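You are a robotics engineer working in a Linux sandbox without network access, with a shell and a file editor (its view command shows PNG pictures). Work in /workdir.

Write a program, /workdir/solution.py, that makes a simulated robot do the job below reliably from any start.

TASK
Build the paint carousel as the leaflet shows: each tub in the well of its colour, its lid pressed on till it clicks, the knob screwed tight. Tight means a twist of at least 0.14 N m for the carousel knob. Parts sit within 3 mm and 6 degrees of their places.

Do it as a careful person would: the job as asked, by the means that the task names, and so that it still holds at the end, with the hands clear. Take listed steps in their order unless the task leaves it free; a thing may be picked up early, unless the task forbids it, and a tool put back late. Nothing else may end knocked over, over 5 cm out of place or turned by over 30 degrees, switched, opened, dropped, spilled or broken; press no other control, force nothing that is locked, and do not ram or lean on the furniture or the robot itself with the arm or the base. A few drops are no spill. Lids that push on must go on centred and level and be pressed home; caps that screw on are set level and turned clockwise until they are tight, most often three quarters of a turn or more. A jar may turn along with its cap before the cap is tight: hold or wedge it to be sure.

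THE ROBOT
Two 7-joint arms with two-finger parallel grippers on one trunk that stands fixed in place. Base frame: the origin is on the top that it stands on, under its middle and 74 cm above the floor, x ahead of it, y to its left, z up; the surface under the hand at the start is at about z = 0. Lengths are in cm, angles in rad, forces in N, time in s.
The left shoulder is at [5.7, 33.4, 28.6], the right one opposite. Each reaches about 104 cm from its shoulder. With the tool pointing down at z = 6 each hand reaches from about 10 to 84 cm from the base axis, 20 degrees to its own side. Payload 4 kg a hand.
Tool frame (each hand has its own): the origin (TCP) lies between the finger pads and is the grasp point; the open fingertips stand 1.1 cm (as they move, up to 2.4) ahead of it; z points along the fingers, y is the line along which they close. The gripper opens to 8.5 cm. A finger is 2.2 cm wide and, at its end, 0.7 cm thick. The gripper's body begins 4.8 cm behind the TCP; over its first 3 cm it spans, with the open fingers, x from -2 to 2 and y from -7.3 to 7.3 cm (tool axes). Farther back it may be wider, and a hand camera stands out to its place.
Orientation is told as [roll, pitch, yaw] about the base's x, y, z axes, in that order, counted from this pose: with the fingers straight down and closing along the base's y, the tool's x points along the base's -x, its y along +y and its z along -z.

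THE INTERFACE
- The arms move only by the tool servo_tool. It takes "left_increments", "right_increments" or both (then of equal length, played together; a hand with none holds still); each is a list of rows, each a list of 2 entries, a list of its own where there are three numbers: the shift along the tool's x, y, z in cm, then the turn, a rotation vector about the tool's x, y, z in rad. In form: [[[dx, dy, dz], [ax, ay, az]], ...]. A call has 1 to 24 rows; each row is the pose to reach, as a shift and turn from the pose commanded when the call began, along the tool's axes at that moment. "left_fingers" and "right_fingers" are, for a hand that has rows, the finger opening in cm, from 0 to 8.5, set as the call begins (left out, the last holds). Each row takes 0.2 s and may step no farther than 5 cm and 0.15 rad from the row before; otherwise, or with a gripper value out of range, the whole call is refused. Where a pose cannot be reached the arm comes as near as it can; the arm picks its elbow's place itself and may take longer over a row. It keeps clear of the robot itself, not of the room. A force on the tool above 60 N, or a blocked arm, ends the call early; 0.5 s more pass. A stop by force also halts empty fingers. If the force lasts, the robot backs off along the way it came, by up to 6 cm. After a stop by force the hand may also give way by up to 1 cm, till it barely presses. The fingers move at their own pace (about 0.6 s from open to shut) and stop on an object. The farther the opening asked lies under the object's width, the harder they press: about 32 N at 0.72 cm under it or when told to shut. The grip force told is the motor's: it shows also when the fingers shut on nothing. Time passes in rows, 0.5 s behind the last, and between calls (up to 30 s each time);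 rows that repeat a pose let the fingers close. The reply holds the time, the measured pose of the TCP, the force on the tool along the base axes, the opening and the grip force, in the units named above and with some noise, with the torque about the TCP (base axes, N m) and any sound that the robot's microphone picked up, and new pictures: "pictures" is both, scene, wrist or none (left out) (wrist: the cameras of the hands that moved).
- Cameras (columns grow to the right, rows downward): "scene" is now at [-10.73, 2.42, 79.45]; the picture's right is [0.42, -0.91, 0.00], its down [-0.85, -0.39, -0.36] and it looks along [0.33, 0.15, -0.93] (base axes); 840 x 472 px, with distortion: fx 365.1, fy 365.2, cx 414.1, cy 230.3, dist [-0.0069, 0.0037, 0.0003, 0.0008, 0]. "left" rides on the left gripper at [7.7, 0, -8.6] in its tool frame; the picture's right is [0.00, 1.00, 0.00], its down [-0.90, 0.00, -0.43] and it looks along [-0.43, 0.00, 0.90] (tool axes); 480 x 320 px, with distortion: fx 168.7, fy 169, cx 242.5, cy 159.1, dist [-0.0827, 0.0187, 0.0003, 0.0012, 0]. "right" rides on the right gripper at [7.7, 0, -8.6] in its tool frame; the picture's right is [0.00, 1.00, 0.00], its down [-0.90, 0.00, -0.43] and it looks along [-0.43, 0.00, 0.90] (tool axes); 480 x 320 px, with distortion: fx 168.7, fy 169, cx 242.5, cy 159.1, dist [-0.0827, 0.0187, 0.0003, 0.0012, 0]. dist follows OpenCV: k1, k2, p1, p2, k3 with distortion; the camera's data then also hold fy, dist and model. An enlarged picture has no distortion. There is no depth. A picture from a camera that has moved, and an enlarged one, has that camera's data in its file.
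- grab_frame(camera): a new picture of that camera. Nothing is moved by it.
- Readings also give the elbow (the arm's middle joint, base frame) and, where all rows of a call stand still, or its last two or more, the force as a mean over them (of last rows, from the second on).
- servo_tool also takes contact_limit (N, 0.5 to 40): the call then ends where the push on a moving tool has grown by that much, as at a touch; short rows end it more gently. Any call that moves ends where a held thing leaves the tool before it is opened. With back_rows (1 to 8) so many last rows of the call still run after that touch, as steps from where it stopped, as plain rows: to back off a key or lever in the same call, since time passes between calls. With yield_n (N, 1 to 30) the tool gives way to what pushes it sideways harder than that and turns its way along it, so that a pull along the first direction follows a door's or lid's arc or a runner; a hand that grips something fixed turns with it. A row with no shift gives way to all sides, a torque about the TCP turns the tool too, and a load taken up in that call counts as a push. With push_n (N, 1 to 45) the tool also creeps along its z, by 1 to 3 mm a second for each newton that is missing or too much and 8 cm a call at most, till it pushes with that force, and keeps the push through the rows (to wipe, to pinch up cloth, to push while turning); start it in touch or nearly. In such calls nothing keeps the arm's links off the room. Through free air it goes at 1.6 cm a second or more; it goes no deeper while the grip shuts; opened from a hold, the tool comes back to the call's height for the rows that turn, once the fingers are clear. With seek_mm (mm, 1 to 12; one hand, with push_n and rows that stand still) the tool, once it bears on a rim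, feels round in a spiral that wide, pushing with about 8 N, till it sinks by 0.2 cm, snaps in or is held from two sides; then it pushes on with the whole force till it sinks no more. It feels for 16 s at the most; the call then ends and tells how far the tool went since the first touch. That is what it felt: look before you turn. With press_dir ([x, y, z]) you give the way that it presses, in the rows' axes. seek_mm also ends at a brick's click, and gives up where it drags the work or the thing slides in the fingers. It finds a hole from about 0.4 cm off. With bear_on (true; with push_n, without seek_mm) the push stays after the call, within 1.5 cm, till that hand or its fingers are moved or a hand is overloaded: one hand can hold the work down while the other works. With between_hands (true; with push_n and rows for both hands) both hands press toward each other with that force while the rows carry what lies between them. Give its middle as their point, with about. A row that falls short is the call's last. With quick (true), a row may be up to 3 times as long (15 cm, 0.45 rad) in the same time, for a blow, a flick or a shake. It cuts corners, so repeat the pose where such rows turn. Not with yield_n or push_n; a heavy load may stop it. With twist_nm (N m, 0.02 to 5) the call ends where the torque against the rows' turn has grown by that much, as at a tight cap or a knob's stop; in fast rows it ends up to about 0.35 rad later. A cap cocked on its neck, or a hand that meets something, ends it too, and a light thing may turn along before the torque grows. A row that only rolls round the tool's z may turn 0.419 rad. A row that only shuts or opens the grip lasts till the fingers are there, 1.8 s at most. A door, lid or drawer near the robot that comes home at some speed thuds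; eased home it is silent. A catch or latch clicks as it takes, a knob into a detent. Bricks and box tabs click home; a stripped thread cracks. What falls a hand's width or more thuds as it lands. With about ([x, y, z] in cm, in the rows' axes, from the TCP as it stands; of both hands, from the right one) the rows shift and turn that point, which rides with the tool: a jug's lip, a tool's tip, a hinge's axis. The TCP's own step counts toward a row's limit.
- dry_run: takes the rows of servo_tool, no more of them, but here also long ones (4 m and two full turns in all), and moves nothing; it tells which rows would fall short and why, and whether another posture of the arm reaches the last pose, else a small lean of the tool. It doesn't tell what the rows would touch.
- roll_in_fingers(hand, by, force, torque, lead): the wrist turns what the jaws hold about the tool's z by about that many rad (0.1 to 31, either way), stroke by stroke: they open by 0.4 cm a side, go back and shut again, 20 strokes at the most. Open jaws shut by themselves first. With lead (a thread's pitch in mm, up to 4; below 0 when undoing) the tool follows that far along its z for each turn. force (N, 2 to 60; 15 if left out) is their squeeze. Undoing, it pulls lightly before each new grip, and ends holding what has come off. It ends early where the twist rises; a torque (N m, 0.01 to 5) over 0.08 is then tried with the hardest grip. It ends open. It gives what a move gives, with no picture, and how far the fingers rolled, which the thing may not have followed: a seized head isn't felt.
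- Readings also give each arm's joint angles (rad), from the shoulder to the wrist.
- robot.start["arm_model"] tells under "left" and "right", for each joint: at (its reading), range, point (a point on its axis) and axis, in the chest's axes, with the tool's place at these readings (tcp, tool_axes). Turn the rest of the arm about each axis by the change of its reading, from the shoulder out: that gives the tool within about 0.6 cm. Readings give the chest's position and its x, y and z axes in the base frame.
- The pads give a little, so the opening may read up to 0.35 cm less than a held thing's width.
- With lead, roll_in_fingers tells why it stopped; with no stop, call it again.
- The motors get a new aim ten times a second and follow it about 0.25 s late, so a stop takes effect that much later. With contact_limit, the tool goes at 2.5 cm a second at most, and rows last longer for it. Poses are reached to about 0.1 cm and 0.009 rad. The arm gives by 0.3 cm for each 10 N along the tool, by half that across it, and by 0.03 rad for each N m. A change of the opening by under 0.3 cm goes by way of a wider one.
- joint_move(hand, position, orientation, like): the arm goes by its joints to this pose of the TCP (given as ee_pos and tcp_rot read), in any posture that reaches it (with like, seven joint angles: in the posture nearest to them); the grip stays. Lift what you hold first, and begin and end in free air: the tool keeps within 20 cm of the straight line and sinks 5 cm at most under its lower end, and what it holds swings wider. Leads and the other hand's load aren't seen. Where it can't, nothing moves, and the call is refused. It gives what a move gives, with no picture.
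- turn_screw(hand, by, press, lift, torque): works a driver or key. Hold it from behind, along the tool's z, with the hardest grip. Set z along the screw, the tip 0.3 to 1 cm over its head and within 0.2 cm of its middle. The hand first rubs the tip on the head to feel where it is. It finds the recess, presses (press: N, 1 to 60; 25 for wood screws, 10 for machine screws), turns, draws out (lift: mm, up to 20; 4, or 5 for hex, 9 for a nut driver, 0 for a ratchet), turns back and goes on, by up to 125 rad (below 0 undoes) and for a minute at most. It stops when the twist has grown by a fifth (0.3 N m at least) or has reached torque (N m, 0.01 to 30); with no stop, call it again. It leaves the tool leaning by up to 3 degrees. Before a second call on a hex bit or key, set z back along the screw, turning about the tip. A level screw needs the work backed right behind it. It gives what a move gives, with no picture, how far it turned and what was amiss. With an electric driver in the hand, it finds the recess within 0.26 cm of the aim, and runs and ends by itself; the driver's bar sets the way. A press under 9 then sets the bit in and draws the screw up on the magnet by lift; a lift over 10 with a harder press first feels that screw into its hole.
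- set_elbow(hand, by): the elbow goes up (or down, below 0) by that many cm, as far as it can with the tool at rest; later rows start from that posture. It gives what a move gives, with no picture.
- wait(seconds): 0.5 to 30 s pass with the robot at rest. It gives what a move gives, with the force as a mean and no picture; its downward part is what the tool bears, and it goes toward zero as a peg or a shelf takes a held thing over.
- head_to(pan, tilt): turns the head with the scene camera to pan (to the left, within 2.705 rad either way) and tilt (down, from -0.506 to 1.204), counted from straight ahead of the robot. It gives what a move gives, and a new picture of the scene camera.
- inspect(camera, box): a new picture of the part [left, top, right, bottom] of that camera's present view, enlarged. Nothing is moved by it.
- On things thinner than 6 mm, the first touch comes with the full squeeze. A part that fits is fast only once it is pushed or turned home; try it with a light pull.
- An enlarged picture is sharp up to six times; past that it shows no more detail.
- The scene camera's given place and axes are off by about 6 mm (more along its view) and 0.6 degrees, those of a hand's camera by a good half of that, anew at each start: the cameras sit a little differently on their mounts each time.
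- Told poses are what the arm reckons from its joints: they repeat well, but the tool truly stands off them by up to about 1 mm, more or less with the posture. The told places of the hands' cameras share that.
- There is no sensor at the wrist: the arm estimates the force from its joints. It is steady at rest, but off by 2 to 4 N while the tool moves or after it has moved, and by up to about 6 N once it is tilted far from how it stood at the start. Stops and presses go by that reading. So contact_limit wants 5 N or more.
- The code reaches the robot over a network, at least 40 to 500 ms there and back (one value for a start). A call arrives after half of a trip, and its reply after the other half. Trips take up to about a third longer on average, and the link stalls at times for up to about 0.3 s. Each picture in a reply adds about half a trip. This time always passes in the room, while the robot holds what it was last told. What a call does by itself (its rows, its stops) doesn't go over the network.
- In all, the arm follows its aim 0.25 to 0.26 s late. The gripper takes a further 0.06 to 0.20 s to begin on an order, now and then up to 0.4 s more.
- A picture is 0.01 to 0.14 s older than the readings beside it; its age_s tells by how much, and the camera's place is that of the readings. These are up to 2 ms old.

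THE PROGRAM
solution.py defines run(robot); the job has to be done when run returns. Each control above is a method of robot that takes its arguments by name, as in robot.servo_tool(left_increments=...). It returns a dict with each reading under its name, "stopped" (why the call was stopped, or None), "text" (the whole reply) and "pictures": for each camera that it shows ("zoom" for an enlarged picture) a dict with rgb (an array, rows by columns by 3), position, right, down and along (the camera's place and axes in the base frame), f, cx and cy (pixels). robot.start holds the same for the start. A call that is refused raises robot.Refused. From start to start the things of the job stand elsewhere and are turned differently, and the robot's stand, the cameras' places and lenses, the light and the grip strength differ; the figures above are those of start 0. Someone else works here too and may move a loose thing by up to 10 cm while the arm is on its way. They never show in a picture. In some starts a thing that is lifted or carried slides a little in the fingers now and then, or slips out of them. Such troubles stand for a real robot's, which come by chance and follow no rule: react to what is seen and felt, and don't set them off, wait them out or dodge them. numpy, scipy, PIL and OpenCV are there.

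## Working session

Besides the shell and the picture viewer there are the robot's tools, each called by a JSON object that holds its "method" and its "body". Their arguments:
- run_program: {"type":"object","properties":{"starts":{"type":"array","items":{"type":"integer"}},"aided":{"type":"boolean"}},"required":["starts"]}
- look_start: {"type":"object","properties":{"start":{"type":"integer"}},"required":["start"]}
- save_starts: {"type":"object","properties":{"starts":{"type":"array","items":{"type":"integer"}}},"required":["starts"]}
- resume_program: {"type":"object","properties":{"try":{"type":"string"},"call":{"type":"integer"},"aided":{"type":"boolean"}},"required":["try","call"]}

Start 0 reads:
time: 0.0
left_ee_pos: [40.29, 22.17, 34.36]
left_tcp_rot: [0.0, 0.0, 0.0]
left_wrist_force: [0.0, 0.0, 0.0]
left_wrist_torque: [0.0, 0.0, 0.0]
left_opening: 8.51
left_grasp_force: 0.0
left_joint angles: [-0.696, 0.48, -1.522, 1.588, 0.48, 1.532, 2.302]
left_elbow: [19.7, 45.98, 66.2]
right_ee_pos: [45.17, -8.51, 30.65]
right_tcp_rot: [0.0, 0.0, 0.0]
right_wrist_force: [0.0, 0.0, 0.0]
right_wrist_torque: [0.0, 0.0, 0.0]
right_opening: 8.51
right_grasp_force: 0.0
right_joint angles: [0.29, 0.407, -0.407, 1.382, 0.161, 1.384, 2.445]
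right_elbow: [21.88, -28.91, 67.3]
chest position: [0.01, 0.0, 28.57]
chest axes: [[1.0, 0.0, 0.0], [0.0, 1.0, 0.0], [0.0, 0.0, 1.0]]
head pan, tilt: [0.431, 1.201]
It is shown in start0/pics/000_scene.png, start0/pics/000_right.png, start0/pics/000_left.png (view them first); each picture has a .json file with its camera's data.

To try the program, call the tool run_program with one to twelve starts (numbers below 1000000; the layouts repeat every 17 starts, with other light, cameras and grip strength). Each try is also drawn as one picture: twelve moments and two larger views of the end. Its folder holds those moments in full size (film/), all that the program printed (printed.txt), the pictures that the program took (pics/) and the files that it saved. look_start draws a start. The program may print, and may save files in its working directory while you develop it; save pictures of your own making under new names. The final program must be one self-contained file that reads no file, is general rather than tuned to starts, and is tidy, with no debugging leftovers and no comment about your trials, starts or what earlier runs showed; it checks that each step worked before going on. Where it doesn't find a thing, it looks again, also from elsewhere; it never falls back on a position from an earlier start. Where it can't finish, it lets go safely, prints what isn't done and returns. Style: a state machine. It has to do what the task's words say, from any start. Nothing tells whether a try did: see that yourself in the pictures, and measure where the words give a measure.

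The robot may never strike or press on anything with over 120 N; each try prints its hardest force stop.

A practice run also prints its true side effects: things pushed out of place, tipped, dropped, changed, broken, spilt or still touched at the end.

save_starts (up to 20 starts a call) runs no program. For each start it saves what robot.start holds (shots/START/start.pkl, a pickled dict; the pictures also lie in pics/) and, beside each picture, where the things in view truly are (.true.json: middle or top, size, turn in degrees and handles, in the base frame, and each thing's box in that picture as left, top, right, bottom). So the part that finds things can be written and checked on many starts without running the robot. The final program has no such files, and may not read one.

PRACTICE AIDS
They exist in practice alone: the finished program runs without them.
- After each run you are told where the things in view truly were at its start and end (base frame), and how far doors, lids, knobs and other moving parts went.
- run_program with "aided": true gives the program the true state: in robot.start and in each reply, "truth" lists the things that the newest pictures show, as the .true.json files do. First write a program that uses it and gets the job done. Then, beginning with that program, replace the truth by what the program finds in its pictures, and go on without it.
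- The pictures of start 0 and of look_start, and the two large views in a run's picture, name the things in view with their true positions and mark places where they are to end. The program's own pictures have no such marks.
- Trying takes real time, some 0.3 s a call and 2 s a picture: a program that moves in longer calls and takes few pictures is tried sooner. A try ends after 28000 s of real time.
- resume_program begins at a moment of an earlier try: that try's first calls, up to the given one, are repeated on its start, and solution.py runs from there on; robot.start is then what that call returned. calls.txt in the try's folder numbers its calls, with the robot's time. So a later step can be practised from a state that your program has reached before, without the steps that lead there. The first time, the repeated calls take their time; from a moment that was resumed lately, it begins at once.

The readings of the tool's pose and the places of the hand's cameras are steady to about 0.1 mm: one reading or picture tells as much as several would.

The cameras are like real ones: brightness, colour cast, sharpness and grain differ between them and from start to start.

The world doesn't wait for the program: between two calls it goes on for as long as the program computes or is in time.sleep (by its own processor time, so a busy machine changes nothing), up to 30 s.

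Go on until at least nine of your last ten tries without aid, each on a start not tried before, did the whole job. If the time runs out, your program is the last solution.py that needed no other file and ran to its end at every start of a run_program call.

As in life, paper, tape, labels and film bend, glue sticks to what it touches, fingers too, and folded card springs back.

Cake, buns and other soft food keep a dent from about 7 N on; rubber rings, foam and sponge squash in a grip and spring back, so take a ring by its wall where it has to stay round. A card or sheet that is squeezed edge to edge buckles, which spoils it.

```bash
cd /workdir; ls -laR . | head -50; cat start0/pics/*.json; nproc; free -g; python3 -c "import cv2, scipy, numpy; print(cv2.__version__, scipy.__version__, numpy.__version__)"
```

```text
.:
total 16
drwxr-xr-x  4 agent agent 4096 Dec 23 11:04 .
drwxr-xr-x 22 root  root  4096 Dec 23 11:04 ..
drwxr-xr-x  2 agent agent 4096 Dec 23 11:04 pics
drwxr-xr-x  3 agent agent 4096 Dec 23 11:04 start0

./pics:
total 8
drwxr-xr-x 2 agent agent 4096 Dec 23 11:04 .
drwxr-xr-x 4 agent agent 4096 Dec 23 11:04 ..

./start0:
total 12
drwxr-xr-x 3 agent agent 4096 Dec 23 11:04 .
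drwxr-xr-x 4 agent agent 4096 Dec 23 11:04 ..
drwxr-xr-x 2 agent agent 4096 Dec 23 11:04 pics

./start0/pics:
total 1100
drwxr-xr-x 2 agent agent   4096 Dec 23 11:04 .
drwxr-xr-x 3 agent agent   4096 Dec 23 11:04 ..
-rw-r--r-- 1 agent agent    266 Jan  1  1970 000_left.json
-rw-r--r-- 1 agent agent 263211 Jan  1  1970 000_left.png
-rw-r--r-- 1 agent agent    268 Jan  1  1970 000_right.json
-rw-r--r-- 1 agent agent 218057 Jan  1  1970 000_right.png
-rw-r--r-- 1 agent agent    272 Jan  1  1970 000_scene.json
-rw-r--r-- 1 agent agent 618426 Jan  1  1970 000_scene.png
{"position": [32.78, 22.28, 42.99], "right": [0.0004, 1.0, -0.001], "down": [0.9026, 0.0, 0.4306], "along": [0.4306, -0.001, -0.9026], "f": 168.7, "cx": 242.5, "cy": 159.1, "fy": 169.0, "dist": [-0.0827, 0.0187, 0.0003, 0.0012, 0], "model": "radial", "age_s": 0.042}{"position": [37.51, -8.61, 39.23], "right": [0.0008, 1.0, -0.0006], "down": [0.9029, -0.0005, 0.43], "along": [0.43, -0.0009, -0.9029], "f": 168.7, "cx": 242.5, "cy": 159.1, "fy": 169.0, "dist": [-0.0827, 0.0187, 0.0003, 0.0012, 0], "model": "radial", "age_s": 0.024}{"position": [-10.73, 2.42, 79.45], "right": [0.4181, -0.9084, 0.0], "down": [-0.8467, -0.3897, -0.3624], "along": [0.3292, 0.1515, -0.932], "f": 365.1, "cx": 414.1, "cy": 230.3, "fy": 365.2, "dist": [-0.0069, 0.0037, 0.0003, 0.0008, 0], "model": "radial", "age_s": 0.034}2
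               total        used        free      shared  buff/cache   available
Mem:               3           0           3           0           0           3
Swap:              0           0           0
4.12.0 1.16.1 2.3.5
```

View /workdir/start0/pics/000_scene.png

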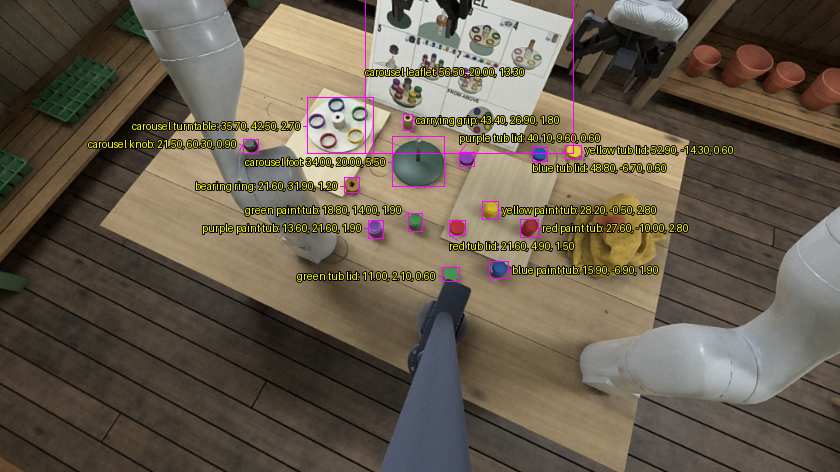

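View /workdir/start0/pics/000_right.png

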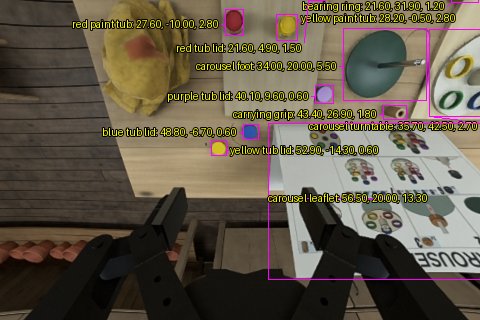

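View /workdir/start0/pics/000_left.png

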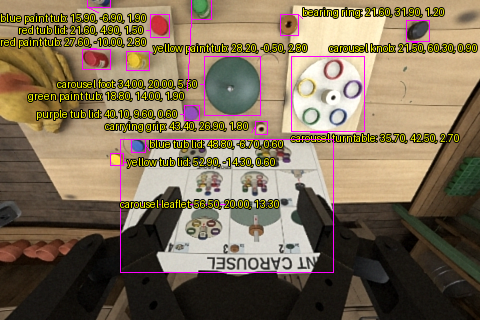

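{"method": "save_starts", "body": {"starts": [0,1,2,3,4,5,6,7,8,9,10,11,12,13,14,15,16]}}

```text
shots/0: start.pkl, pics/000_scene.true.json, pics/000_right.true.json, pics/000_left.true.json
shots/1: start.pkl, pics/000_scene.true.json, pics/000_right.true.json, pics/000_left.true.json
shots/2: start.pkl, pics/000_scene.true.json, pics/000_right.true.json, pics/000_left.true.json
shots/3: start.pkl, pics/000_scene.true.json, pics/000_right.true.json, pics/000_left.true.json
shots/4: start.pkl, pics/000_scene.true.json, pics/000_right.true.json, pics/000_left.true.json
shots/5: start.pkl, pics/000_scene.true.json, pics/000_right.true.json, pics/000_left.true.json
shots/6: start.pkl, pics/000_scene.true.json, pics/000_right.true.json, pics/000_left.true.json
shots/7: start.pkl, pics/000_scene.true.json, pics/000_right.true.json, pics/000_left.true.json
shots/8: start.pkl, pics/000_scene.true.json, pics/000_right.true.json, pics/000_left.true.json
shots/9: start.pkl, pics/000_scene.true.json, pics/000_right.true.json, pics/000_left.true.json
shots/10: start.pkl, pics/000_scene.true.json, pics/000_right.true.json, pics/000_left.true.json
shots/11: start.pkl, pics/000_scene.true.json, pics/000_right.true.json, pics/000_left.true.json
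shots/12: start.pkl, pics/000_scene.true.json, pics/000_right.true.json, pics/000_left.true.json
shots/13: start.pkl, pics/000_scene.true.json, pics/000_right.true.json, pics/000_left.true.json
shots/14: start.pkl, pics/000_scene.true.json, pics/000_right.true.json, pics/000_left.true.json
shots/15: start.pkl, pics/000_scene.true.json, pics/000_right.true.json, pics/000_left.true.json
shots/16: start.pkl, pics/000_scene.true.json, pics/000_right.true.json, pics/000_left.true.json
```

```bash
cd /workdir; ls -R shots | head -30; cat shots/0/pics/*scene*.true.json
```

```text
shots:
0
1
10
11
12
13
14
15
16
2
3
4
5
6
7
8
9

shots/0:
pics
start.pkl

shots/0/pics:
000_left.json
000_left.png
000_left.true.json
000_right.json
000_right.png
000_right.true.json
{"time_s": 0.0, "things": [{"name": "carousel foot", "centre": [34.0, 20.0, 5.5], "size": [13.0, 13.0, 11.1], "yaw": -90.0, "tilt": 0, "foot_top_z": [0.0, 11.1], "box": [392, 136, 444, 186]}, {"name": "bearing ring", "centre": [21.6, 31.9, 1.2], "size": [3.4, 3.4, 1.1], "yaw": 152.0, "tilt": 25, "foot_top_z": [-0.3, 2.7], "box": [344, 177, 359, 192]}, {"name": "carousel turntable", "centre": [35.7, 42.5, 2.7], "size": [16.6, 16.6, 3.6], "yaw": -90.0, "tilt": 0, "foot_top_z": [0.9, 4.5], "box": [307, 97, 373, 153]}, {"name": "red paint tub", "centre": [27.6, -10.0, 2.8], "size": [3.2, 3.2, 3.8], "yaw": 98.0, "tilt": 0, "foot_top_z": [0.9, 4.7], "box": [520, 219, 538, 237]}, {"name": "yellow paint tub", "centre": [28.2, -0.5, 2.8], "size": [3.2, 3.2, 3.8], "yaw": 116.0, "tilt": 0, "foot_top_z": [0.9, 4.7], "box": [482, 201, 498, 219]}, {"name": "green paint tub", "centre": [18.8, 14.0, 1.9], "size": [3.2, 3.2, 3.8], "yaw": 149.0, "tilt": 0, "foot_top_z": [0.0, 3.8], "box": [408, 213, 422, 231]}, {"name": "blue paint tub",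 "centre": [15.9, -6.9, 1.9], "size": [3.2, 3.2, 3.8], "yaw": 156.0, "tilt": 0, "foot_top_z": [0.0, 3.8], "box": [489, 261, 508, 278]}, {"name": "purple paint tub", "centre": [13.6, 21.6, 1.9], "size": [3.2, 3.2, 3.8], "yaw": 163.0, "tilt": 0, "foot_top_z": [0.0, 3.8], "box": [368, 220, 383, 238]}, {"name": "carrying grip", "centre": [43.4, 26.9, 1.8], "size": [2.4, 2.4, 3.6], "yaw": 179.0, "tilt": 0, "foot_top_z": [0.0, 3.6], "box": [403, 114, 412, 130]}, {"name": "red tub lid", "centre": [21.6, 4.9, 1.5], "size": [3.5, 3.5, 1.1], "yaw": -91.0, "tilt": 0, "foot_top_z": [0.9, 2.0], "box": [449, 220, 465, 235]}, {"name": "yellow tub lid", "centre": [52.9, -14.3, 0.6], "size": [3.5, 3.5, 1.1], "yaw": -160.0, "tilt": 0, "foot_top_z": [0.0, 1.1], "box": [565, 145, 581, 159]}, {"name": "green tub lid", "centre": [11.0, 2.1, 0.6], "size": [3.5, 3.5, 1.1], "yaw": -14.0, "tilt": 0, "foot_top_z": [0.0, 1.1], "box": [442, 267, 459, 281]}, {"name": "blue tub lid", "centre": [48.8, -6.7, 0.6], "size": [3.5, 3.5, 1.1], "yaw": -114.0, "tilt": 0, "foot_top_z": [0.0, 1.1], "box": [532, 147, 547, 161]}, {"name": "purple tub lid", "centre": [40.1, 9.6, 0.6], "size": [3.5, 3.5, 1.1], "yaw": -84.0, "tilt": 0, "foot_top_z": [0.0, 1.1], "box": [459, 152, 474, 166]}, {"name": "carousel knob", "centre": [21.5, 60.3, 0.9], "size": [3.2, 3.2, 1.8], "yaw": -110.0, "tilt": 0, "foot_top_z": [0.0, 1.8], "box": [243, 139, 258, 153]}, {"name": "carousel leaflet", "centre": [56.5, 20.0, 13.3], "size": [42.0, 19.3, 26.5], "yaw": -90.0, "tilt": 0, "foot_top_z": [0.0, 26.5], "box": [365, -14, 573, 153]}]}
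```

```bash
cd /workdir; cat > show_truth.py <<'E'
import json,glob,sys
for s in range(17):
    T={}
    for f in glob.glob(f'shots/{s}/pics/*.true.json'):
        for t in json.load(open(f))['things']: T[t['name']]=t
    print('---',s)
    for n,t in sorted(T.items()):
        print(f"  {n:20s}",t['centre'],t['size'],t['yaw'],t['tilt'],t['foot_top_z'], {k:v for k,v in t.items() if k not in ('name','centre','size','yaw','tilt','foot_top_z','box')})
E
python3 show_truth.py | head -120
python3 -c "
import pickle
d=pickle.load(open('shots/0/start.pkl','rb'))
for k,v in d.items():
    if k!='pictures': print(k,v)
print({k:(v if k!='rgb' else v.shape) for k,v in d['pictures']['scene'].items()})
"
```

```text
--- 0
  bearing ring         [21.6, 31.9, 1.2] [3.4, 3.4, 1.1] 152.0 25 [-0.3, 2.7] {}
  blue paint tub       [15.9, -6.9, 1.9] [3.2, 3.2, 3.8] 156.0 0 [0.0, 3.8] {}
  blue tub lid         [48.8, -6.7, 0.6] [3.5, 3.5, 1.1] -114.0 0 [0.0, 1.1] {}
  carousel foot        [34.0, 20.0, 5.5] [13.0, 13.0, 11.1] -90.0 0 [0.0, 11.1] {}
  carousel knob        [21.5, 60.3, 0.9] [3.2, 3.2, 1.8] -110.0 0 [0.0, 1.8] {}
  carousel leaflet     [56.5, 20.0, 13.3] [42.0, 19.3, 26.5] -90.0 0 [0.0, 26.5] {}
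  carousel turntable   [35.7, 42.5, 2.7] [16.6, 16.6, 3.6] -90.0 0 [0.9, 4.5] {}
  carrying grip        [43.4, 26.9, 1.8] [2.4, 2.4, 3.6] 179.0 0 [0.0, 3.6] {}
  green paint tub      [18.8, 14.0, 1.9] [3.2, 3.2, 3.8] 149.0 0 [0.0, 3.8] {}
  green tub lid        [11.0, 2.1, 0.6] [3.5, 3.5, 1.1] -14.0 0 [0.0, 1.1] {}
  purple paint tub     [13.6, 21.6, 1.9] [3.2, 3.2, 3.8] 163.0 0 [0.0, 3.8] {}
  purple tub lid       [40.1, 9.6, 0.6] [3.5, 3.5, 1.1] -84.0 0 [0.0, 1.1] {}
  red paint tub        [27.6, -10.0, 2.8] [3.2, 3.2, 3.8] 98.0 0 [0.9, 4.7] {}
  red tub lid          [21.6, 4.9, 1.5] [3.5, 3.5, 1.1] -91.0 0 [0.9, 2.0] {}
  yellow paint tub     [28.2, -0.5, 2.8] [3.2, 3.2, 3.8] 116.0 0 [0.9, 4.7] {}
  yellow tub lid       [52.9, -14.3, 0.6] [3.5, 3.5, 1.1] -160.0 0 [0.0, 1.1] {}
--- 1
  bearing ring         [35.2, 55.4, 0.6] [3.4, 3.4, 1.1] 168.0 0 [0.0, 1.1] {}
  blue paint tub       [51.0, -19.4, 1.9] [3.2, 3.2, 3.8] 124.0 0 [0.0, 3.8] {}
  blue tub lid         [46.8, -0.8, 1.5] [3.5, 3.5, 1.1] 142.0 0 [0.9, 2.0] {}
  carousel foot        [39.2, 13.1, 5.5] [13.0, 13.0, 11.1] -102.0 0 [0.0, 11.1] {}
  carousel knob        [23.3, 14.9, 0.9] [3.2, 3.2, 1.8] -28.0 0 [0.0, 1.8] {}
  carousel turntable   [40.5, 33.7, 2.7] [16.6, 16.6, 3.6] 179.0 0 [0.9, 4.5] {}
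  carrying grip        [15.1, 31.8, 1.8] [2.4, 2.4, 3.6] -142.0 0 [0.0, 3.6] {}
  green paint tub      [26.3, 8.2, 1.9] [3.2, 3.2, 3.8] 134.0 0 [0.0, 3.8] {}
  green tub lid        [21.3, 23.2, 0.6] [3.5, 3.5, 1.1] -149.0 0 [0.0, 1.1] {}
  purple paint tub     [16.8, -6.7, 1.9] [3.2, 3.2, 3.8] 87.0 0 [0.0, 3.8] {}
  purple tub lid       [31.0, -11.4, 1.5] [3.5, 3.5, 1.1] 116.0 0 [0.9, 2.0] {}
  red paint tub        [25.3, -25.3, 1.9] [3.2, 3.2, 3.8] 67.0 0 [0.0, 3.8] {}
  red tub lid          [16.9, -15.5, 0.6] [3.5, 3.5, 1.1] -121.0 0 [0.0, 1.1] {}
  yellow paint tub     [27.4, 23.9, 1.9] [3.2, 3.2, 3.8] -33.0 0 [0.0, 3.8] {}
stopped None
text time: 0.0
left_ee_pos: [40.29, 22.17, 34.36]
left_tcp_rot: [0.0, 0.0, 0.0]
left_wrist_force: [0.0, 0.0, 0.0]
left_wrist_torque: [0.0, 0.0, 0.0]
left_opening: 8.51
left_grasp_force: 0.0
left_joint angles: [-0.696, 0.48, -1.522, 1.588, 0.48, 1.532, 2.302]
left_elbow: [19.7, 45.98, 66.2]
right_ee_pos: [45.17, -8.51, 30.65]
right_tcp_rot: [0.0, 0.0, 0.0]
right_wrist_force: [0.0, 0.0, 0.0]
right_wrist_torque: [0.0, 0.0, 0.0]
right_opening: 8.51
right_grasp_force: 0.0
right_joint angles: [0.29, 0.407, -0.407, 1.382, 0.161, 1.384, 2.445]
right_elbow: [21.88, -28.91, 67.3]
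chest position: [0.01, 0.0, 28.57]
chest axes: [[1.0, 0.0, 0.0], [0.0, 1.0, 0.0], [0.0, 0.0, 1.0]]
head pan, tilt: [0.431, 1.201]
time 0.0
left_ee_pos [40.29, 22.17, 34.36]
left_tcp_rot [0.0, 0.0, 0.0]
left_wrist_force [0.0, 0.0, 0.0]
left_wrist_torque [0.0, 0.0, 0.0]
left_opening 8.51
left_grasp_force 0.0
left_joint angles [-0.696, 0.48, -1.522, 1.588, 0.48, 1.532, 2.302]
left_elbow [19.7, 45.98, 66.2]
right_ee_pos [45.17, -8.51, 30.65]
right_tcp_rot [0.0, 0.0, 0.0]
right_wrist_force [0.0, 0.0, 0.0]
right_wrist_torque [0.0, 0.0, 0.0]
right_opening 8.51
right_grasp_force 0.0
right_joint angles [0.29, 0.407, -0.407, 1.382, 0.161, 1.384, 2.445]
right_elbow [21.88, -28.91, 67.3]
chest position [0.01, 0.0, 28.57]
chest axes [[1.0, 0.0, 0.0], [0.0, 1.0, 0.0], [0.0, 0.0, 1.0]]
head pan, tilt [0.431, 1.201]
arm_model {'left': {'at': [-0.69639, 0.48031, -1.52245, 1.58773, 0.48014, 1.5331, 2.30139], 'range': [[-3.05433, 3.05433], [-2.19911, 2.19911], [-3.05433, 3.05433], [0.03491, 2.53073], [-3.05433, 3.05433], [-2.04204, 2.04204], [-3.05433, 3.05433]], 'point': [[6.0, 33.0, -12.83], [5.66, 33.41, 0.0], [12.7, 40.14, 18.66], [19.75, 45.99, 37.61], [33.25, 30.1, 37.13], [40.3, 22.21, 36.73], [40.3, 22.19, 19.99]], 'axis': [[0.0, 0.0, -1.0], [-0.6414, 0.7672, 0.0], [0.3545, 0.2964, 0.8868], [0.6486, 0.6052, -0.4615], [0.6675, -0.7437, -0.0373], [0.7442, 0.6679, 0.0001], [0.0003, -0.0002, -1.0]], 'slides': [False, False, False, False, False, False, False], 'tcp': [40.3, 22.19, 5.78], 'tool_axes': [[-1.0, -0.0008, -0.0003], [-0.0008, 1.0, -0.0002], [0.0003, -0.0002, -1.0]]}, 'right': {'at': [0.29042, 0.40684, -0.40666, 1.38248, 0.1597, 1.38474, 2.44486], 'range': [[-3.05433, 3.05433], [-2.19911, 2.19911], [-3.05433, 3.05433], [0.03491, 2.53073], [-3.05433, 3.05433], [-2.04204, 2.04204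], [-3.05433, 3.05433]], 'point': [[6.0, -33.0, -12.83], [6.15, -33.51, 0.0], [14.31, -31.74, 19.32], [21.9, -28.86, 38.75], [37.21, -15.22, 34.99], [45.18, -8.52, 33.03], [45.17, -8.51, 16.28]], 'axis': [[0.0, 0.0, 1.0], [-0.2864, 0.9581, 0.0], [-0.3791, -0.1133, -0.9184], [-0.6112, 0.7759, 0.1565], [-0.7535, -0.6309, 0.185], [-0.6419, 0.7668, 0.0002], [0.0002, -0.0001, 1.0]], 'slides': [False, False, False, False, False, False, False], 'tcp': [45.17, -8.51, 2.08], 'tool_axes': [[-1.0, -0.0003, 0.0002], [-0.0003, 1.0, 0.0001], [-0.0002, 0.0001, -1.0]]}}
{'position': array([-10.73,   2.42,  79.45]), 'right': array([ 0.4181, -0.9084,  0.    ]), 'down': array([-0.8467, -0.3897, -0.3624]), 'along': array([ 0.3292,  0.1515, -0.932 ]), 'f': 365.1, 'cx': 414.1, 'cy': 230.3, 'fy': 365.2, 'dist': array([-0.0069,  0.0037,  0.0003,  0.0008,  0.    ]), 'model': 'radial', 'age_s': 0.034, 'rgb': (472, 840, 3)}Traceback (most recent call last):
  File "/workdir/show_truth.py", line 8, in <module>
    print(f"  {n:20s}",t['centre'],t['size'],t['yaw'],t['tilt'],t['foot_top_z'], {k:v for k,v in t.items() if k not in ('name','centre','size','yaw','tilt','foot_top_z','box')})
                                   ~^^^^^^^^
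KeyError: 'size'
```

```bash
cd /workdir; python3 -c "
from PIL import Image
for k in range(3):
    W=Image.new('RGB',(840*2,472*3))
    for i in range(6):
        s=k*6+i
        if s<17: W.paste(Image.open(f'shots/{s}/pics/000_scene.png'),((i%2)*840,(i//2)*472))
    W.save(f'pics/m{k}.png')
"
```

```text
(no output)
```

View /workdir/pics/m0.png

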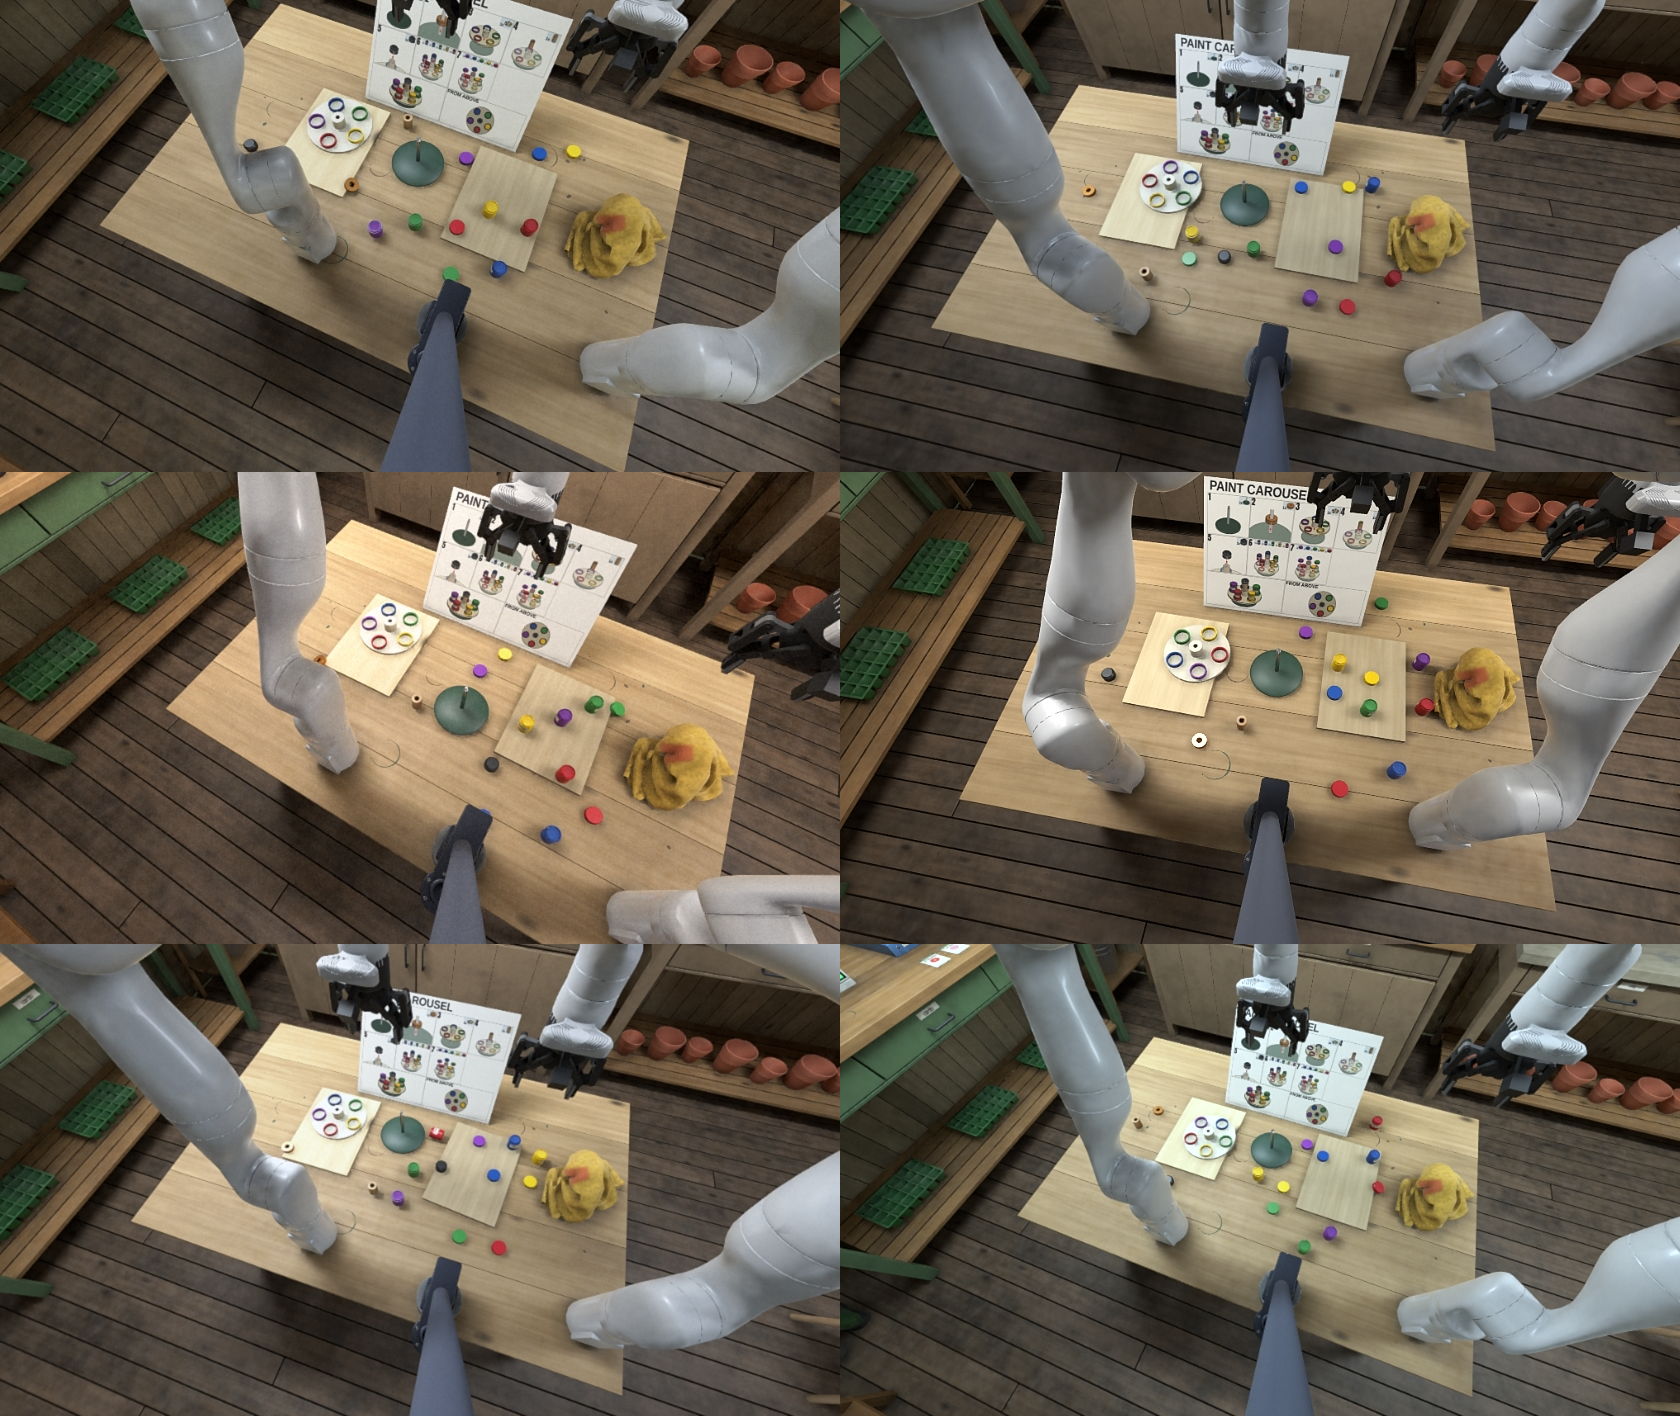

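```bash
cd /workdir; cat > show_truth.py <<'E'
import json,glob,sys
import numpy as np
A={}
for s in range(17):
    T={}
    for f in glob.glob(f'shots/{s}/pics/*.true.json'):
        for t in json.load(open(f))['things']:
            if 'size' in t or t['name'] not in T: T[t['name']]=t
    print('---',s,len(T),'foot',T['carousel foot']['centre'],'tt',T['carousel turntable']['centre'],'leaf',T['carousel leaflet']['centre'] if 'carousel leaflet' in T else None, T.get('carousel leaflet',{}).get('yaw'))
    for n,t in sorted(T.items()):
        A.setdefault(n,[]).append(t['centre'])
        if t.get('tilt',1)!=0: print('    ',t)
for n,v in A.items():
    v=np.array(v); print(n,v.min(0),v.max(0))
E
python3 show_truth.py
```

```text
--- 0 16 foot [34.0, 20.0, 5.5] tt [35.7, 42.5, 2.7] leaf [56.5, 20.0, 13.3] -90.0
     {'name': 'bearing ring', 'centre': [21.6, 31.9, 1.2], 'size': [3.4, 3.4, 1.1], 'yaw': 152.0, 'tilt': 25, 'foot_top_z': [-0.3, 2.7], 'box': [280, 14, 298, 35]}
--- 1 16 foot [39.2, 13.1, 5.5] tt [40.5, 33.7, 2.7] leaf None None
     {'name': 'yellow painting shirt', 'centre': [38.9, -33.0, 3.3], 'corners': [[28.2, -28.3, 0.1], [43.5, -44.4, 1.3], [49.9, -35.0, 0.4], [31.3, -24.0, 1.6]], 'top_z': 11.1, 'own_corners': [[30.5, -33.9, 0.2], [37.5, -32.6, 0.1], [43.4, -42.7, 0.1], [32.9, -25.6, 0.1]], 'lies_open': 0.21, 'neck': [47.6, -35.6, 0.2], 'box': [547, 195, 630, 273]}
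--- 2 16 foot [28.9, 13.5, 5.5] tt [40.9, 40.4, 2.7] leaf [62.0, 16.3, 13.3] -89.0
     {'name': 'bearing ring', 'centre': [23.1, 50.8, 1.2], 'size': [3.4, 3.4, 1.1], 'yaw': 11.0, 'tilt': 23, 'foot_top_z': [0.0, 2.4], 'box': [419, 1, 438, 25]}
     {'name': 'green tub lid', 'centre': [46.9, -18.5, 1.1], 'size': [3.5, 3.5, 1.1], 'yaw': -64.0, 'tilt': 20, 'foot_top_z': [-0.2, 2.4], 'box': [110, 121, 123, 135]}
--- 3 16 foot [35.8, 3.7, 5.5] tt [37.6, 23.9, 2.7] leaf None None
     {'name': 'yellow painting shirt', 'centre': [38.9, -43.0, 3.3], 'corners': [[28.2, -38.3, 0.1], [43.5, -54.4, 1.3], [49.9, -45.0, 0.4], [31.3, -34.0, 1.6]], 'top_z': 11.1, 'own_corners': [[30.5, -43.9, 0.2], [37.5, -42.6, 0.1], [43.4, -52.7, 0.1], [32.9, -35.6, 0.1]], 'lies_open': 0.21, 'neck': [47.6, -45.6, 0.2], 'box': [594, 175, 680, 258]}
--- 4 16 foot [40.8, 22.4, 5.5] tt [40.7, 42.5, 2.7] leaf None None
     {'name': 'red paint tub', 'centre': [43.3, 12.9, 1.6], 'size': [3.2, 3.2, 3.8], 'yaw': -3.0, 'tilt': 90, 'foot_top_z': [-0.6, 3.8], 'box': [186, 125, 203, 138]}
--- 5 16 foot [39.0, 15.0, 5.5] tt [36.5, 34.9, 2.7] leaf [61.5, 15.0, 13.3] -90.0
     {'name': 'red tub lid', 'centre': [36.9, -18.3, 1.2], 'size': [3.5, 3.5, 1.1], 'yaw': 40.0, 'tilt': 22, 'foot_top_z': [-0.3, 2.6], 'box': [96, 89, 109, 103]}
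--- 6 16 foot [34.7, 14.7, 5.5] tt [39.5, 33.7, 2.7] leaf [61.8, 14.9, 13.3] -89.0
--- 7 16 foot [41.0, 15.0, 5.5] tt [22.1, 48.9, 2.6] leaf None None
     {'name': 'carousel turntable', 'centre': [22.1, 48.9, 2.6], 'size': [16.6, 16.6, 3.6], 'yaw': -157.0, 'tilt': 5, 'foot_top_z': [-0.1, 5.3], 'box': [336, 26, 403, 101]}
--- 8 16 foot [51.7, 4.4, 5.5] tt [25.2, 5.3, 2.7] leaf [49.1, 27.3, 13.3] -1.0
--- 9 16 foot [41.5, 15.7, 5.5] tt [39.8, 36.4, 2.7] leaf [61.6, 14.2, 13.3] -91.0
     {'name': 'yellow painting shirt', 'centre': [38.9, -33.0, 3.3], 'corners': [[28.2, -28.3, 0.1], [43.5, -44.4, 1.3], [49.9, -35.0, 0.4], [31.3, -24.0, 1.6]], 'top_z': 11.1, 'own_corners': [[30.5, -33.9, 0.2], [37.5, -32.6, 0.1], [43.4, -42.7, 0.1], [32.9, -25.6, 0.1]], 'lies_open': 0.21, 'neck': [47.6, -35.6, 0.2], 'box': [579, 255, 672, 339]}
--- 10 16 foot [39.0, 15.0, 5.5] tt [40.1, 39.9, 2.7] leaf [62.4, 16.9, 13.3] -89.0
     {'name': 'carousel knob', 'centre': [22.2, 32.8, 1.5], 'size': [3.2, 3.2, 1.8], 'yaw': -138.0, 'tilt': 27, 'foot_top_z': [-0.3, 3.3], 'box': [239, -7, 256, 12]}
     {'name': 'green tub lid', 'centre': [31.5, 26.1, 1.0], 'size': [3.5, 3.5, 1.1], 'yaw': -40.0, 'tilt': 18, 'foot_top_z': [-0.2, 2.3], 'box': [207, 45, 225, 64]}
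--- 11 16 foot [17.9, 14.8, 5.5] tt [40.4, 45.5, 2.7] leaf None None
     {'name': 'purple paint tub', 'centre': [33.8, 5.9, 1.6], 'size': [3.2, 3.2, 3.8], 'yaw': -178.0, 'tilt': 90, 'foot_top_z': [-0.6, 3.8], 'box': [122, 58, 146, 75]}
     {'name': 'purple tub lid', 'centre': [43.9, 3.4, 1.1], 'size': [3.5, 3.5, 1.1], 'yaw': -166.0, 'tilt': 21, 'foot_top_z': [-0.2, 2.4], 'box': [127, 104, 144, 119]}
--- 12 16 foot [41.1, 12.4, 5.5] tt [39.4, 46.6, 2.4] leaf [62.4, 9.3, 13.3] -91.0
     {'name': 'blue tub lid', 'centre': [37.3, -1.5, 1.1], 'size': [3.5, 3.5, 1.1], 'yaw': 160.0, 'tilt': 21, 'foot_top_z': [-0.2, 2.4], 'box': [159, 84, 175, 99]}
     {'name': 'carousel turntable', 'centre': [39.4, 46.6, 2.4], 'size': [16.6, 16.6, 3.6], 'yaw': -106.0, 'tilt': 4, 'foot_top_z': [-0.1, 5.0], 'box': [324, 64, 388, 133]}
--- 13 16 foot [40.2, 16.0, 5.5] tt [39.6, 36.1, 2.7] leaf None None
     {'name': 'green tub lid', 'centre': [49.1, -16.2, 1.5], 'size': [3.5, 3.5, 1.1], 'yaw': -47.0, 'tilt': 1, 'foot_top_z': [0.9, 2.0], 'box': [138, 155, 150, 166]}
     {'name': 'yellow painting shirt', 'centre': [38.9, -33.0, 3.3], 'corners': [[28.2, -28.3, 0.1], [43.5, -44.4, 1.3], [49.9, -35.0, 0.4], [31.3, -24.0, 1.6]], 'top_z': 11.1, 'own_corners': [[30.5, -33.9, 0.2], [37.5, -32.6, 0.1], [43.4, -42.7, 0.1], [32.9, -25.6, 0.1]], 'lies_open': 0.21, 'neck': [47.6, -35.6, 0.2], 'box': [613, 247, 723, 339]}
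--- 14 16 foot [34.0, 20.0, 5.5] tt [32.3, 38.0, 2.7] leaf None None
     {'name': 'yellow painting shirt', 'centre': [33.9, -28.0, 3.3], 'corners': [[23.2, -23.3, 0.1], [38.5, -39.4, 1.3], [44.9, -30.0, 0.4], [26.3, -19.0, 1.6]], 'top_z': 11.1, 'own_corners': [[25.5, -28.9, 0.2], [32.5, -27.6, 0.1], [38.4, -37.7, 0.1], [27.9, -20.6, 0.1]], 'lies_open': 0.21, 'neck': [42.6, -30.6, 0.2], 'box': [532, 211, 620, 294]}
--- 15 16 foot [34.9, 10.8, 5.5] tt [40.4, 44.0, 2.7] leaf None None
     {'name': 'yellow painting shirt', 'centre': [38.9, -38.0, 3.3], 'corners': [[28.2, -33.3, 0.1], [43.4, -49.4, 1.3], [49.9, -40.0, 0.4], [31.3, -29.0, 1.6]], 'top_z': 11.1, 'own_corners': [[30.5, -39.0, 0.2], [37.5, -37.6, 0.1], [43.4, -47.8, 0.1], [32.9, -30.6, 0.1]], 'lies_open': 0.21, 'neck': [47.6, -40.6, 0.2], 'box': [598, 191, 695, 280]}
--- 16 16 foot [40.6, 6.8, 5.5] tt [39.1, 49.5, 2.3] leaf None None
     {'name': 'blue tub lid', 'centre': [50.5, -14.8, 1.3], 'size': [3.5, 3.5, 1.1], 'yaw': 145.0, 'tilt': 26, 'foot_top_z': [-0.3, 2.8], 'box': [157, 156, 170, 166]}
     {'name': 'carousel knob', 'centre': [22.0, 42.5, 1.5], 'size': [3.2, 3.2, 1.8], 'yaw': 29.0, 'tilt': 23, 'foot_top_z': [-0.2, 3.1], 'box': [378, 44, 396, 61]}
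     {'name': 'carousel turntable', 'centre': [39.1, 49.5, 2.3], 'size': [16.6, 16.6, 3.6], 'yaw': 73.0, 'tilt': 3, 'foot_top_z': [-0.1, 4.7], 'box': [359, 92, 420, 153]}
     {'name': 'yellow painting shirt', 'centre': [38.9, -38.0, 3.3], 'corners': [[28.2, -33.3, 0.1], [43.5, -49.4, 1.3], [49.9, -40.0, 0.4], [31.3, -29.0, 1.6]], 'top_z': 11.1, 'own_corners': [[30.5, -38.9, 0.2], [37.5, -37.6, 0.1], [43.4, -47.7, 0.1], [32.9, -30.6, 0.1]], 'lies_open': 0.21, 'neck': [47.6, -40.6, 0.2], 'box': [575, 201, 662, 282]}
bearing ring [ 13.  -10.9   0.6] [40.9 55.9  1.5]
blue paint tub [ 12.1 -28.2   1.9] [63.  16.2  2.8]
blue tub lid [  8.7 -22.3   0.6] [51.8 18.6  1.5]
carousel foot [17.9  3.7  5.5] [51.7 22.4  5.5]
carousel knob [ 18.  -12.6   0.9] [42.7 60.3  1.8]
carousel leaflet [49.1  9.3 13.3] [62.4 27.3 13.3]
carousel turntable [22.1  5.3  2.3] [40.9 49.5  2.7]
carrying grip [ 15.1 -14.    1.8] [47.5 59.1  2.7]
green paint tub [ 11.3 -18.5   1.9] [63.4 20.6  2.8]
green tub lid [ 11.  -22.6   0.6] [75.2 26.9  1.5]
purple paint tub [ 13.6 -30.8   1.6] [88.1 21.6  2.8]
purple tub lid [ 12.6 -13.8   0.6] [71.7 19.1  1.5]
red paint tub [ 17.8 -31.4   1.6] [86.3 25.4  2.8]
red tub lid [ 10.  -21.1   0.6] [64.3 15.7  1.5]
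yellow paint tub [ 10.4 -16.4   1.9] [61.5 23.9  2.8]
yellow tub lid [ 15.1 -19.1   0.6] [52.9 27.8  1.5]
yellow painting shirt [ 33.9 -43.    3.3] [ 38.9 -28.    3.3]
paint tub board [35.5 -7.5  0.5] [36.5 -0.3  0.5]
```

View /workdir/pics/m1.png

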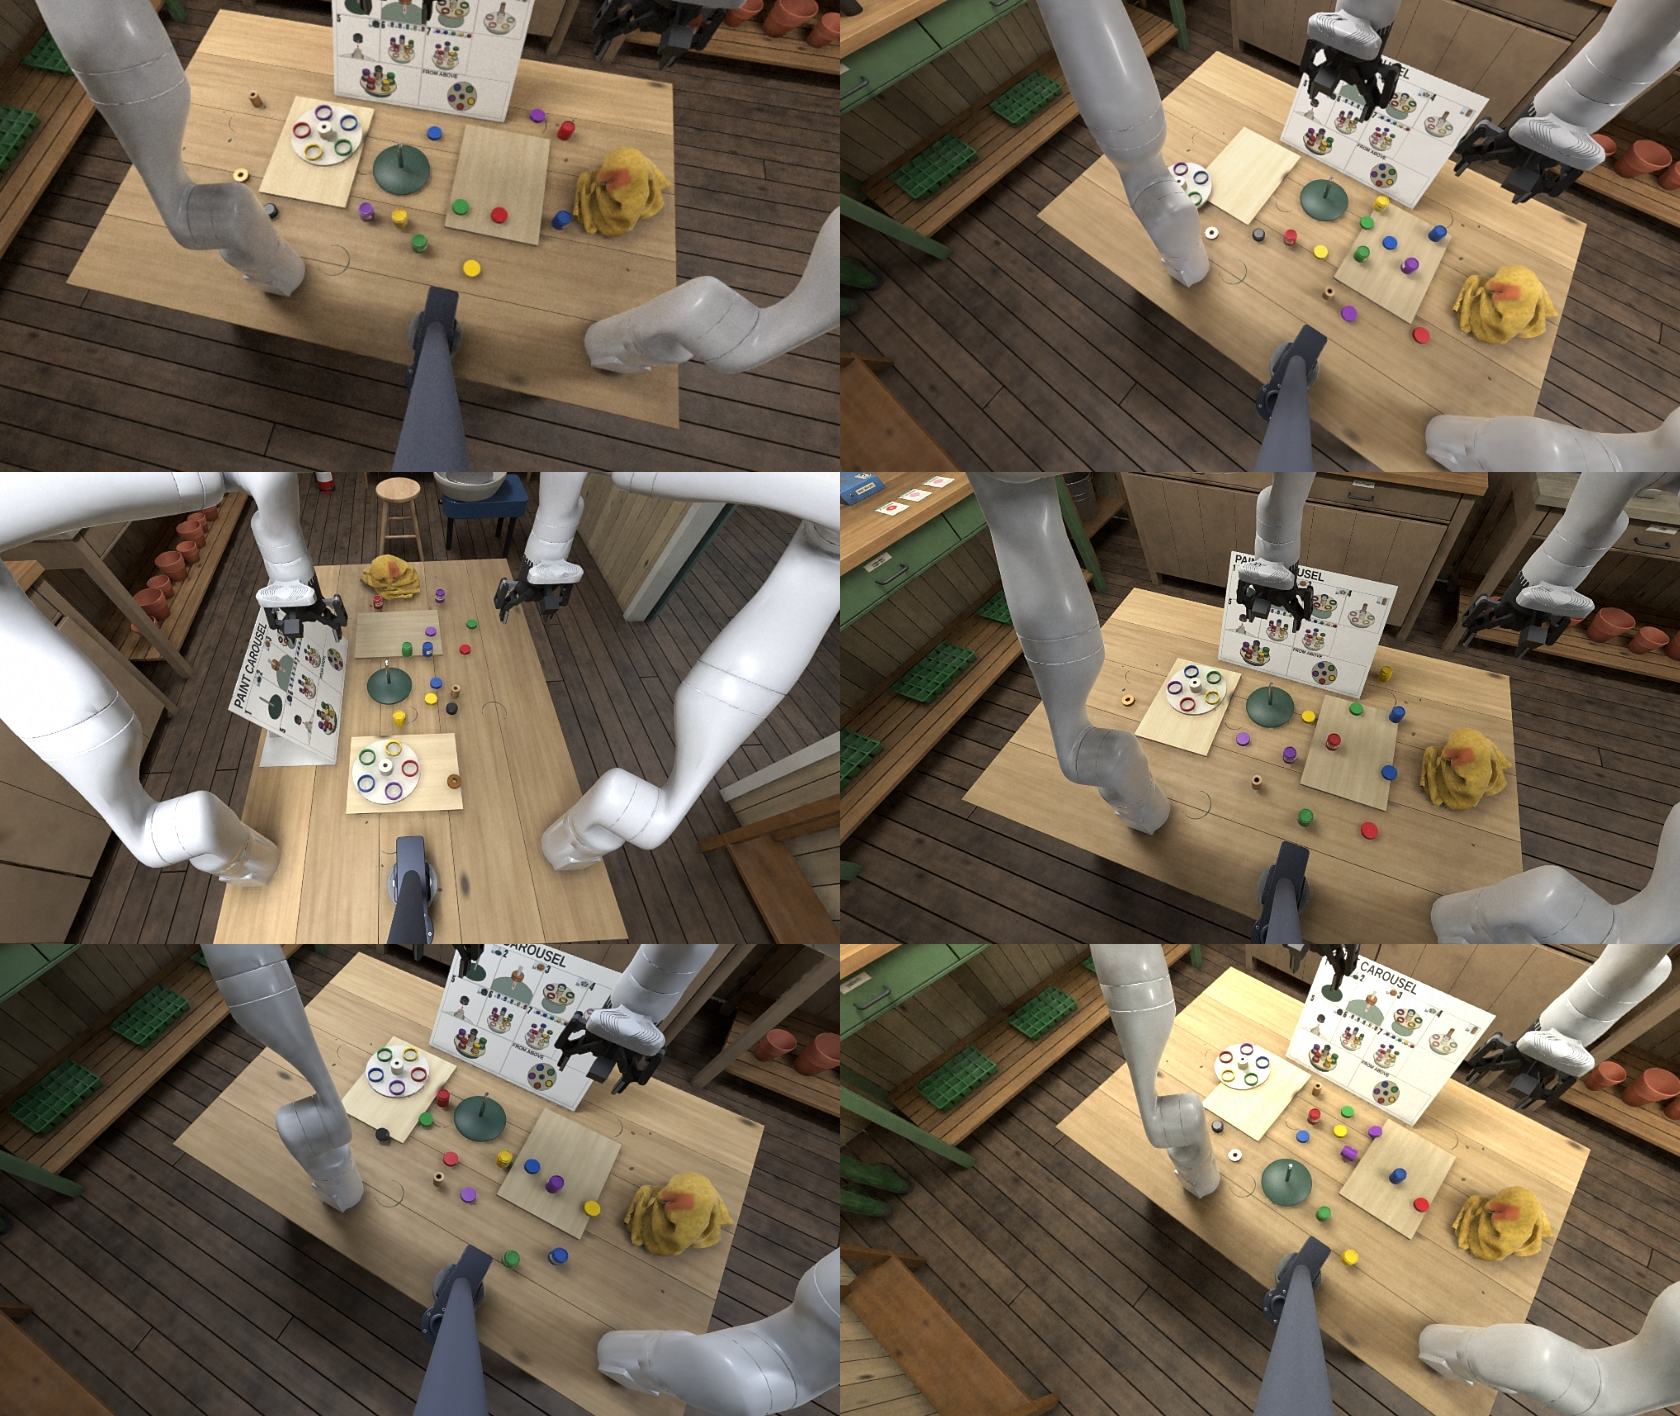

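```bash
cd /workdir; cat > solution.py <<'E'
import numpy as np
def run(robot):
    r=robot.servo_tool(left_increments=[[[0,4*i,0],[0,0,0]] for i in range(1,12)])
    print(r['text'])
    r=robot.inspect(camera='scene',box=[350,0,555,160])
    print(r['text'], {k:(v if k!='rgb' else v.shape) for k,v in r['pictures']['zoom'].items()})
    r=robot.inspect(camera='scene',box=[360,20,460,110])
    r=robot.inspect(camera='scene',box=[445,20,550,115])
    r=robot.inspect(camera='scene',box=[360,95,540,160])
    r=robot.inspect(camera='scene',box=[400,165,480,235])
    print(r['text'], {k:(v if k!='rgb' else v.shape) for k,v in r['pictures']['zoom'].items()})
    r=robot.inspect(camera='scene',box=[475,175,555,250])
    r=robot.inspect(camera='scene',box=[345,230,420,285])
E
```

```text
(no output)
```

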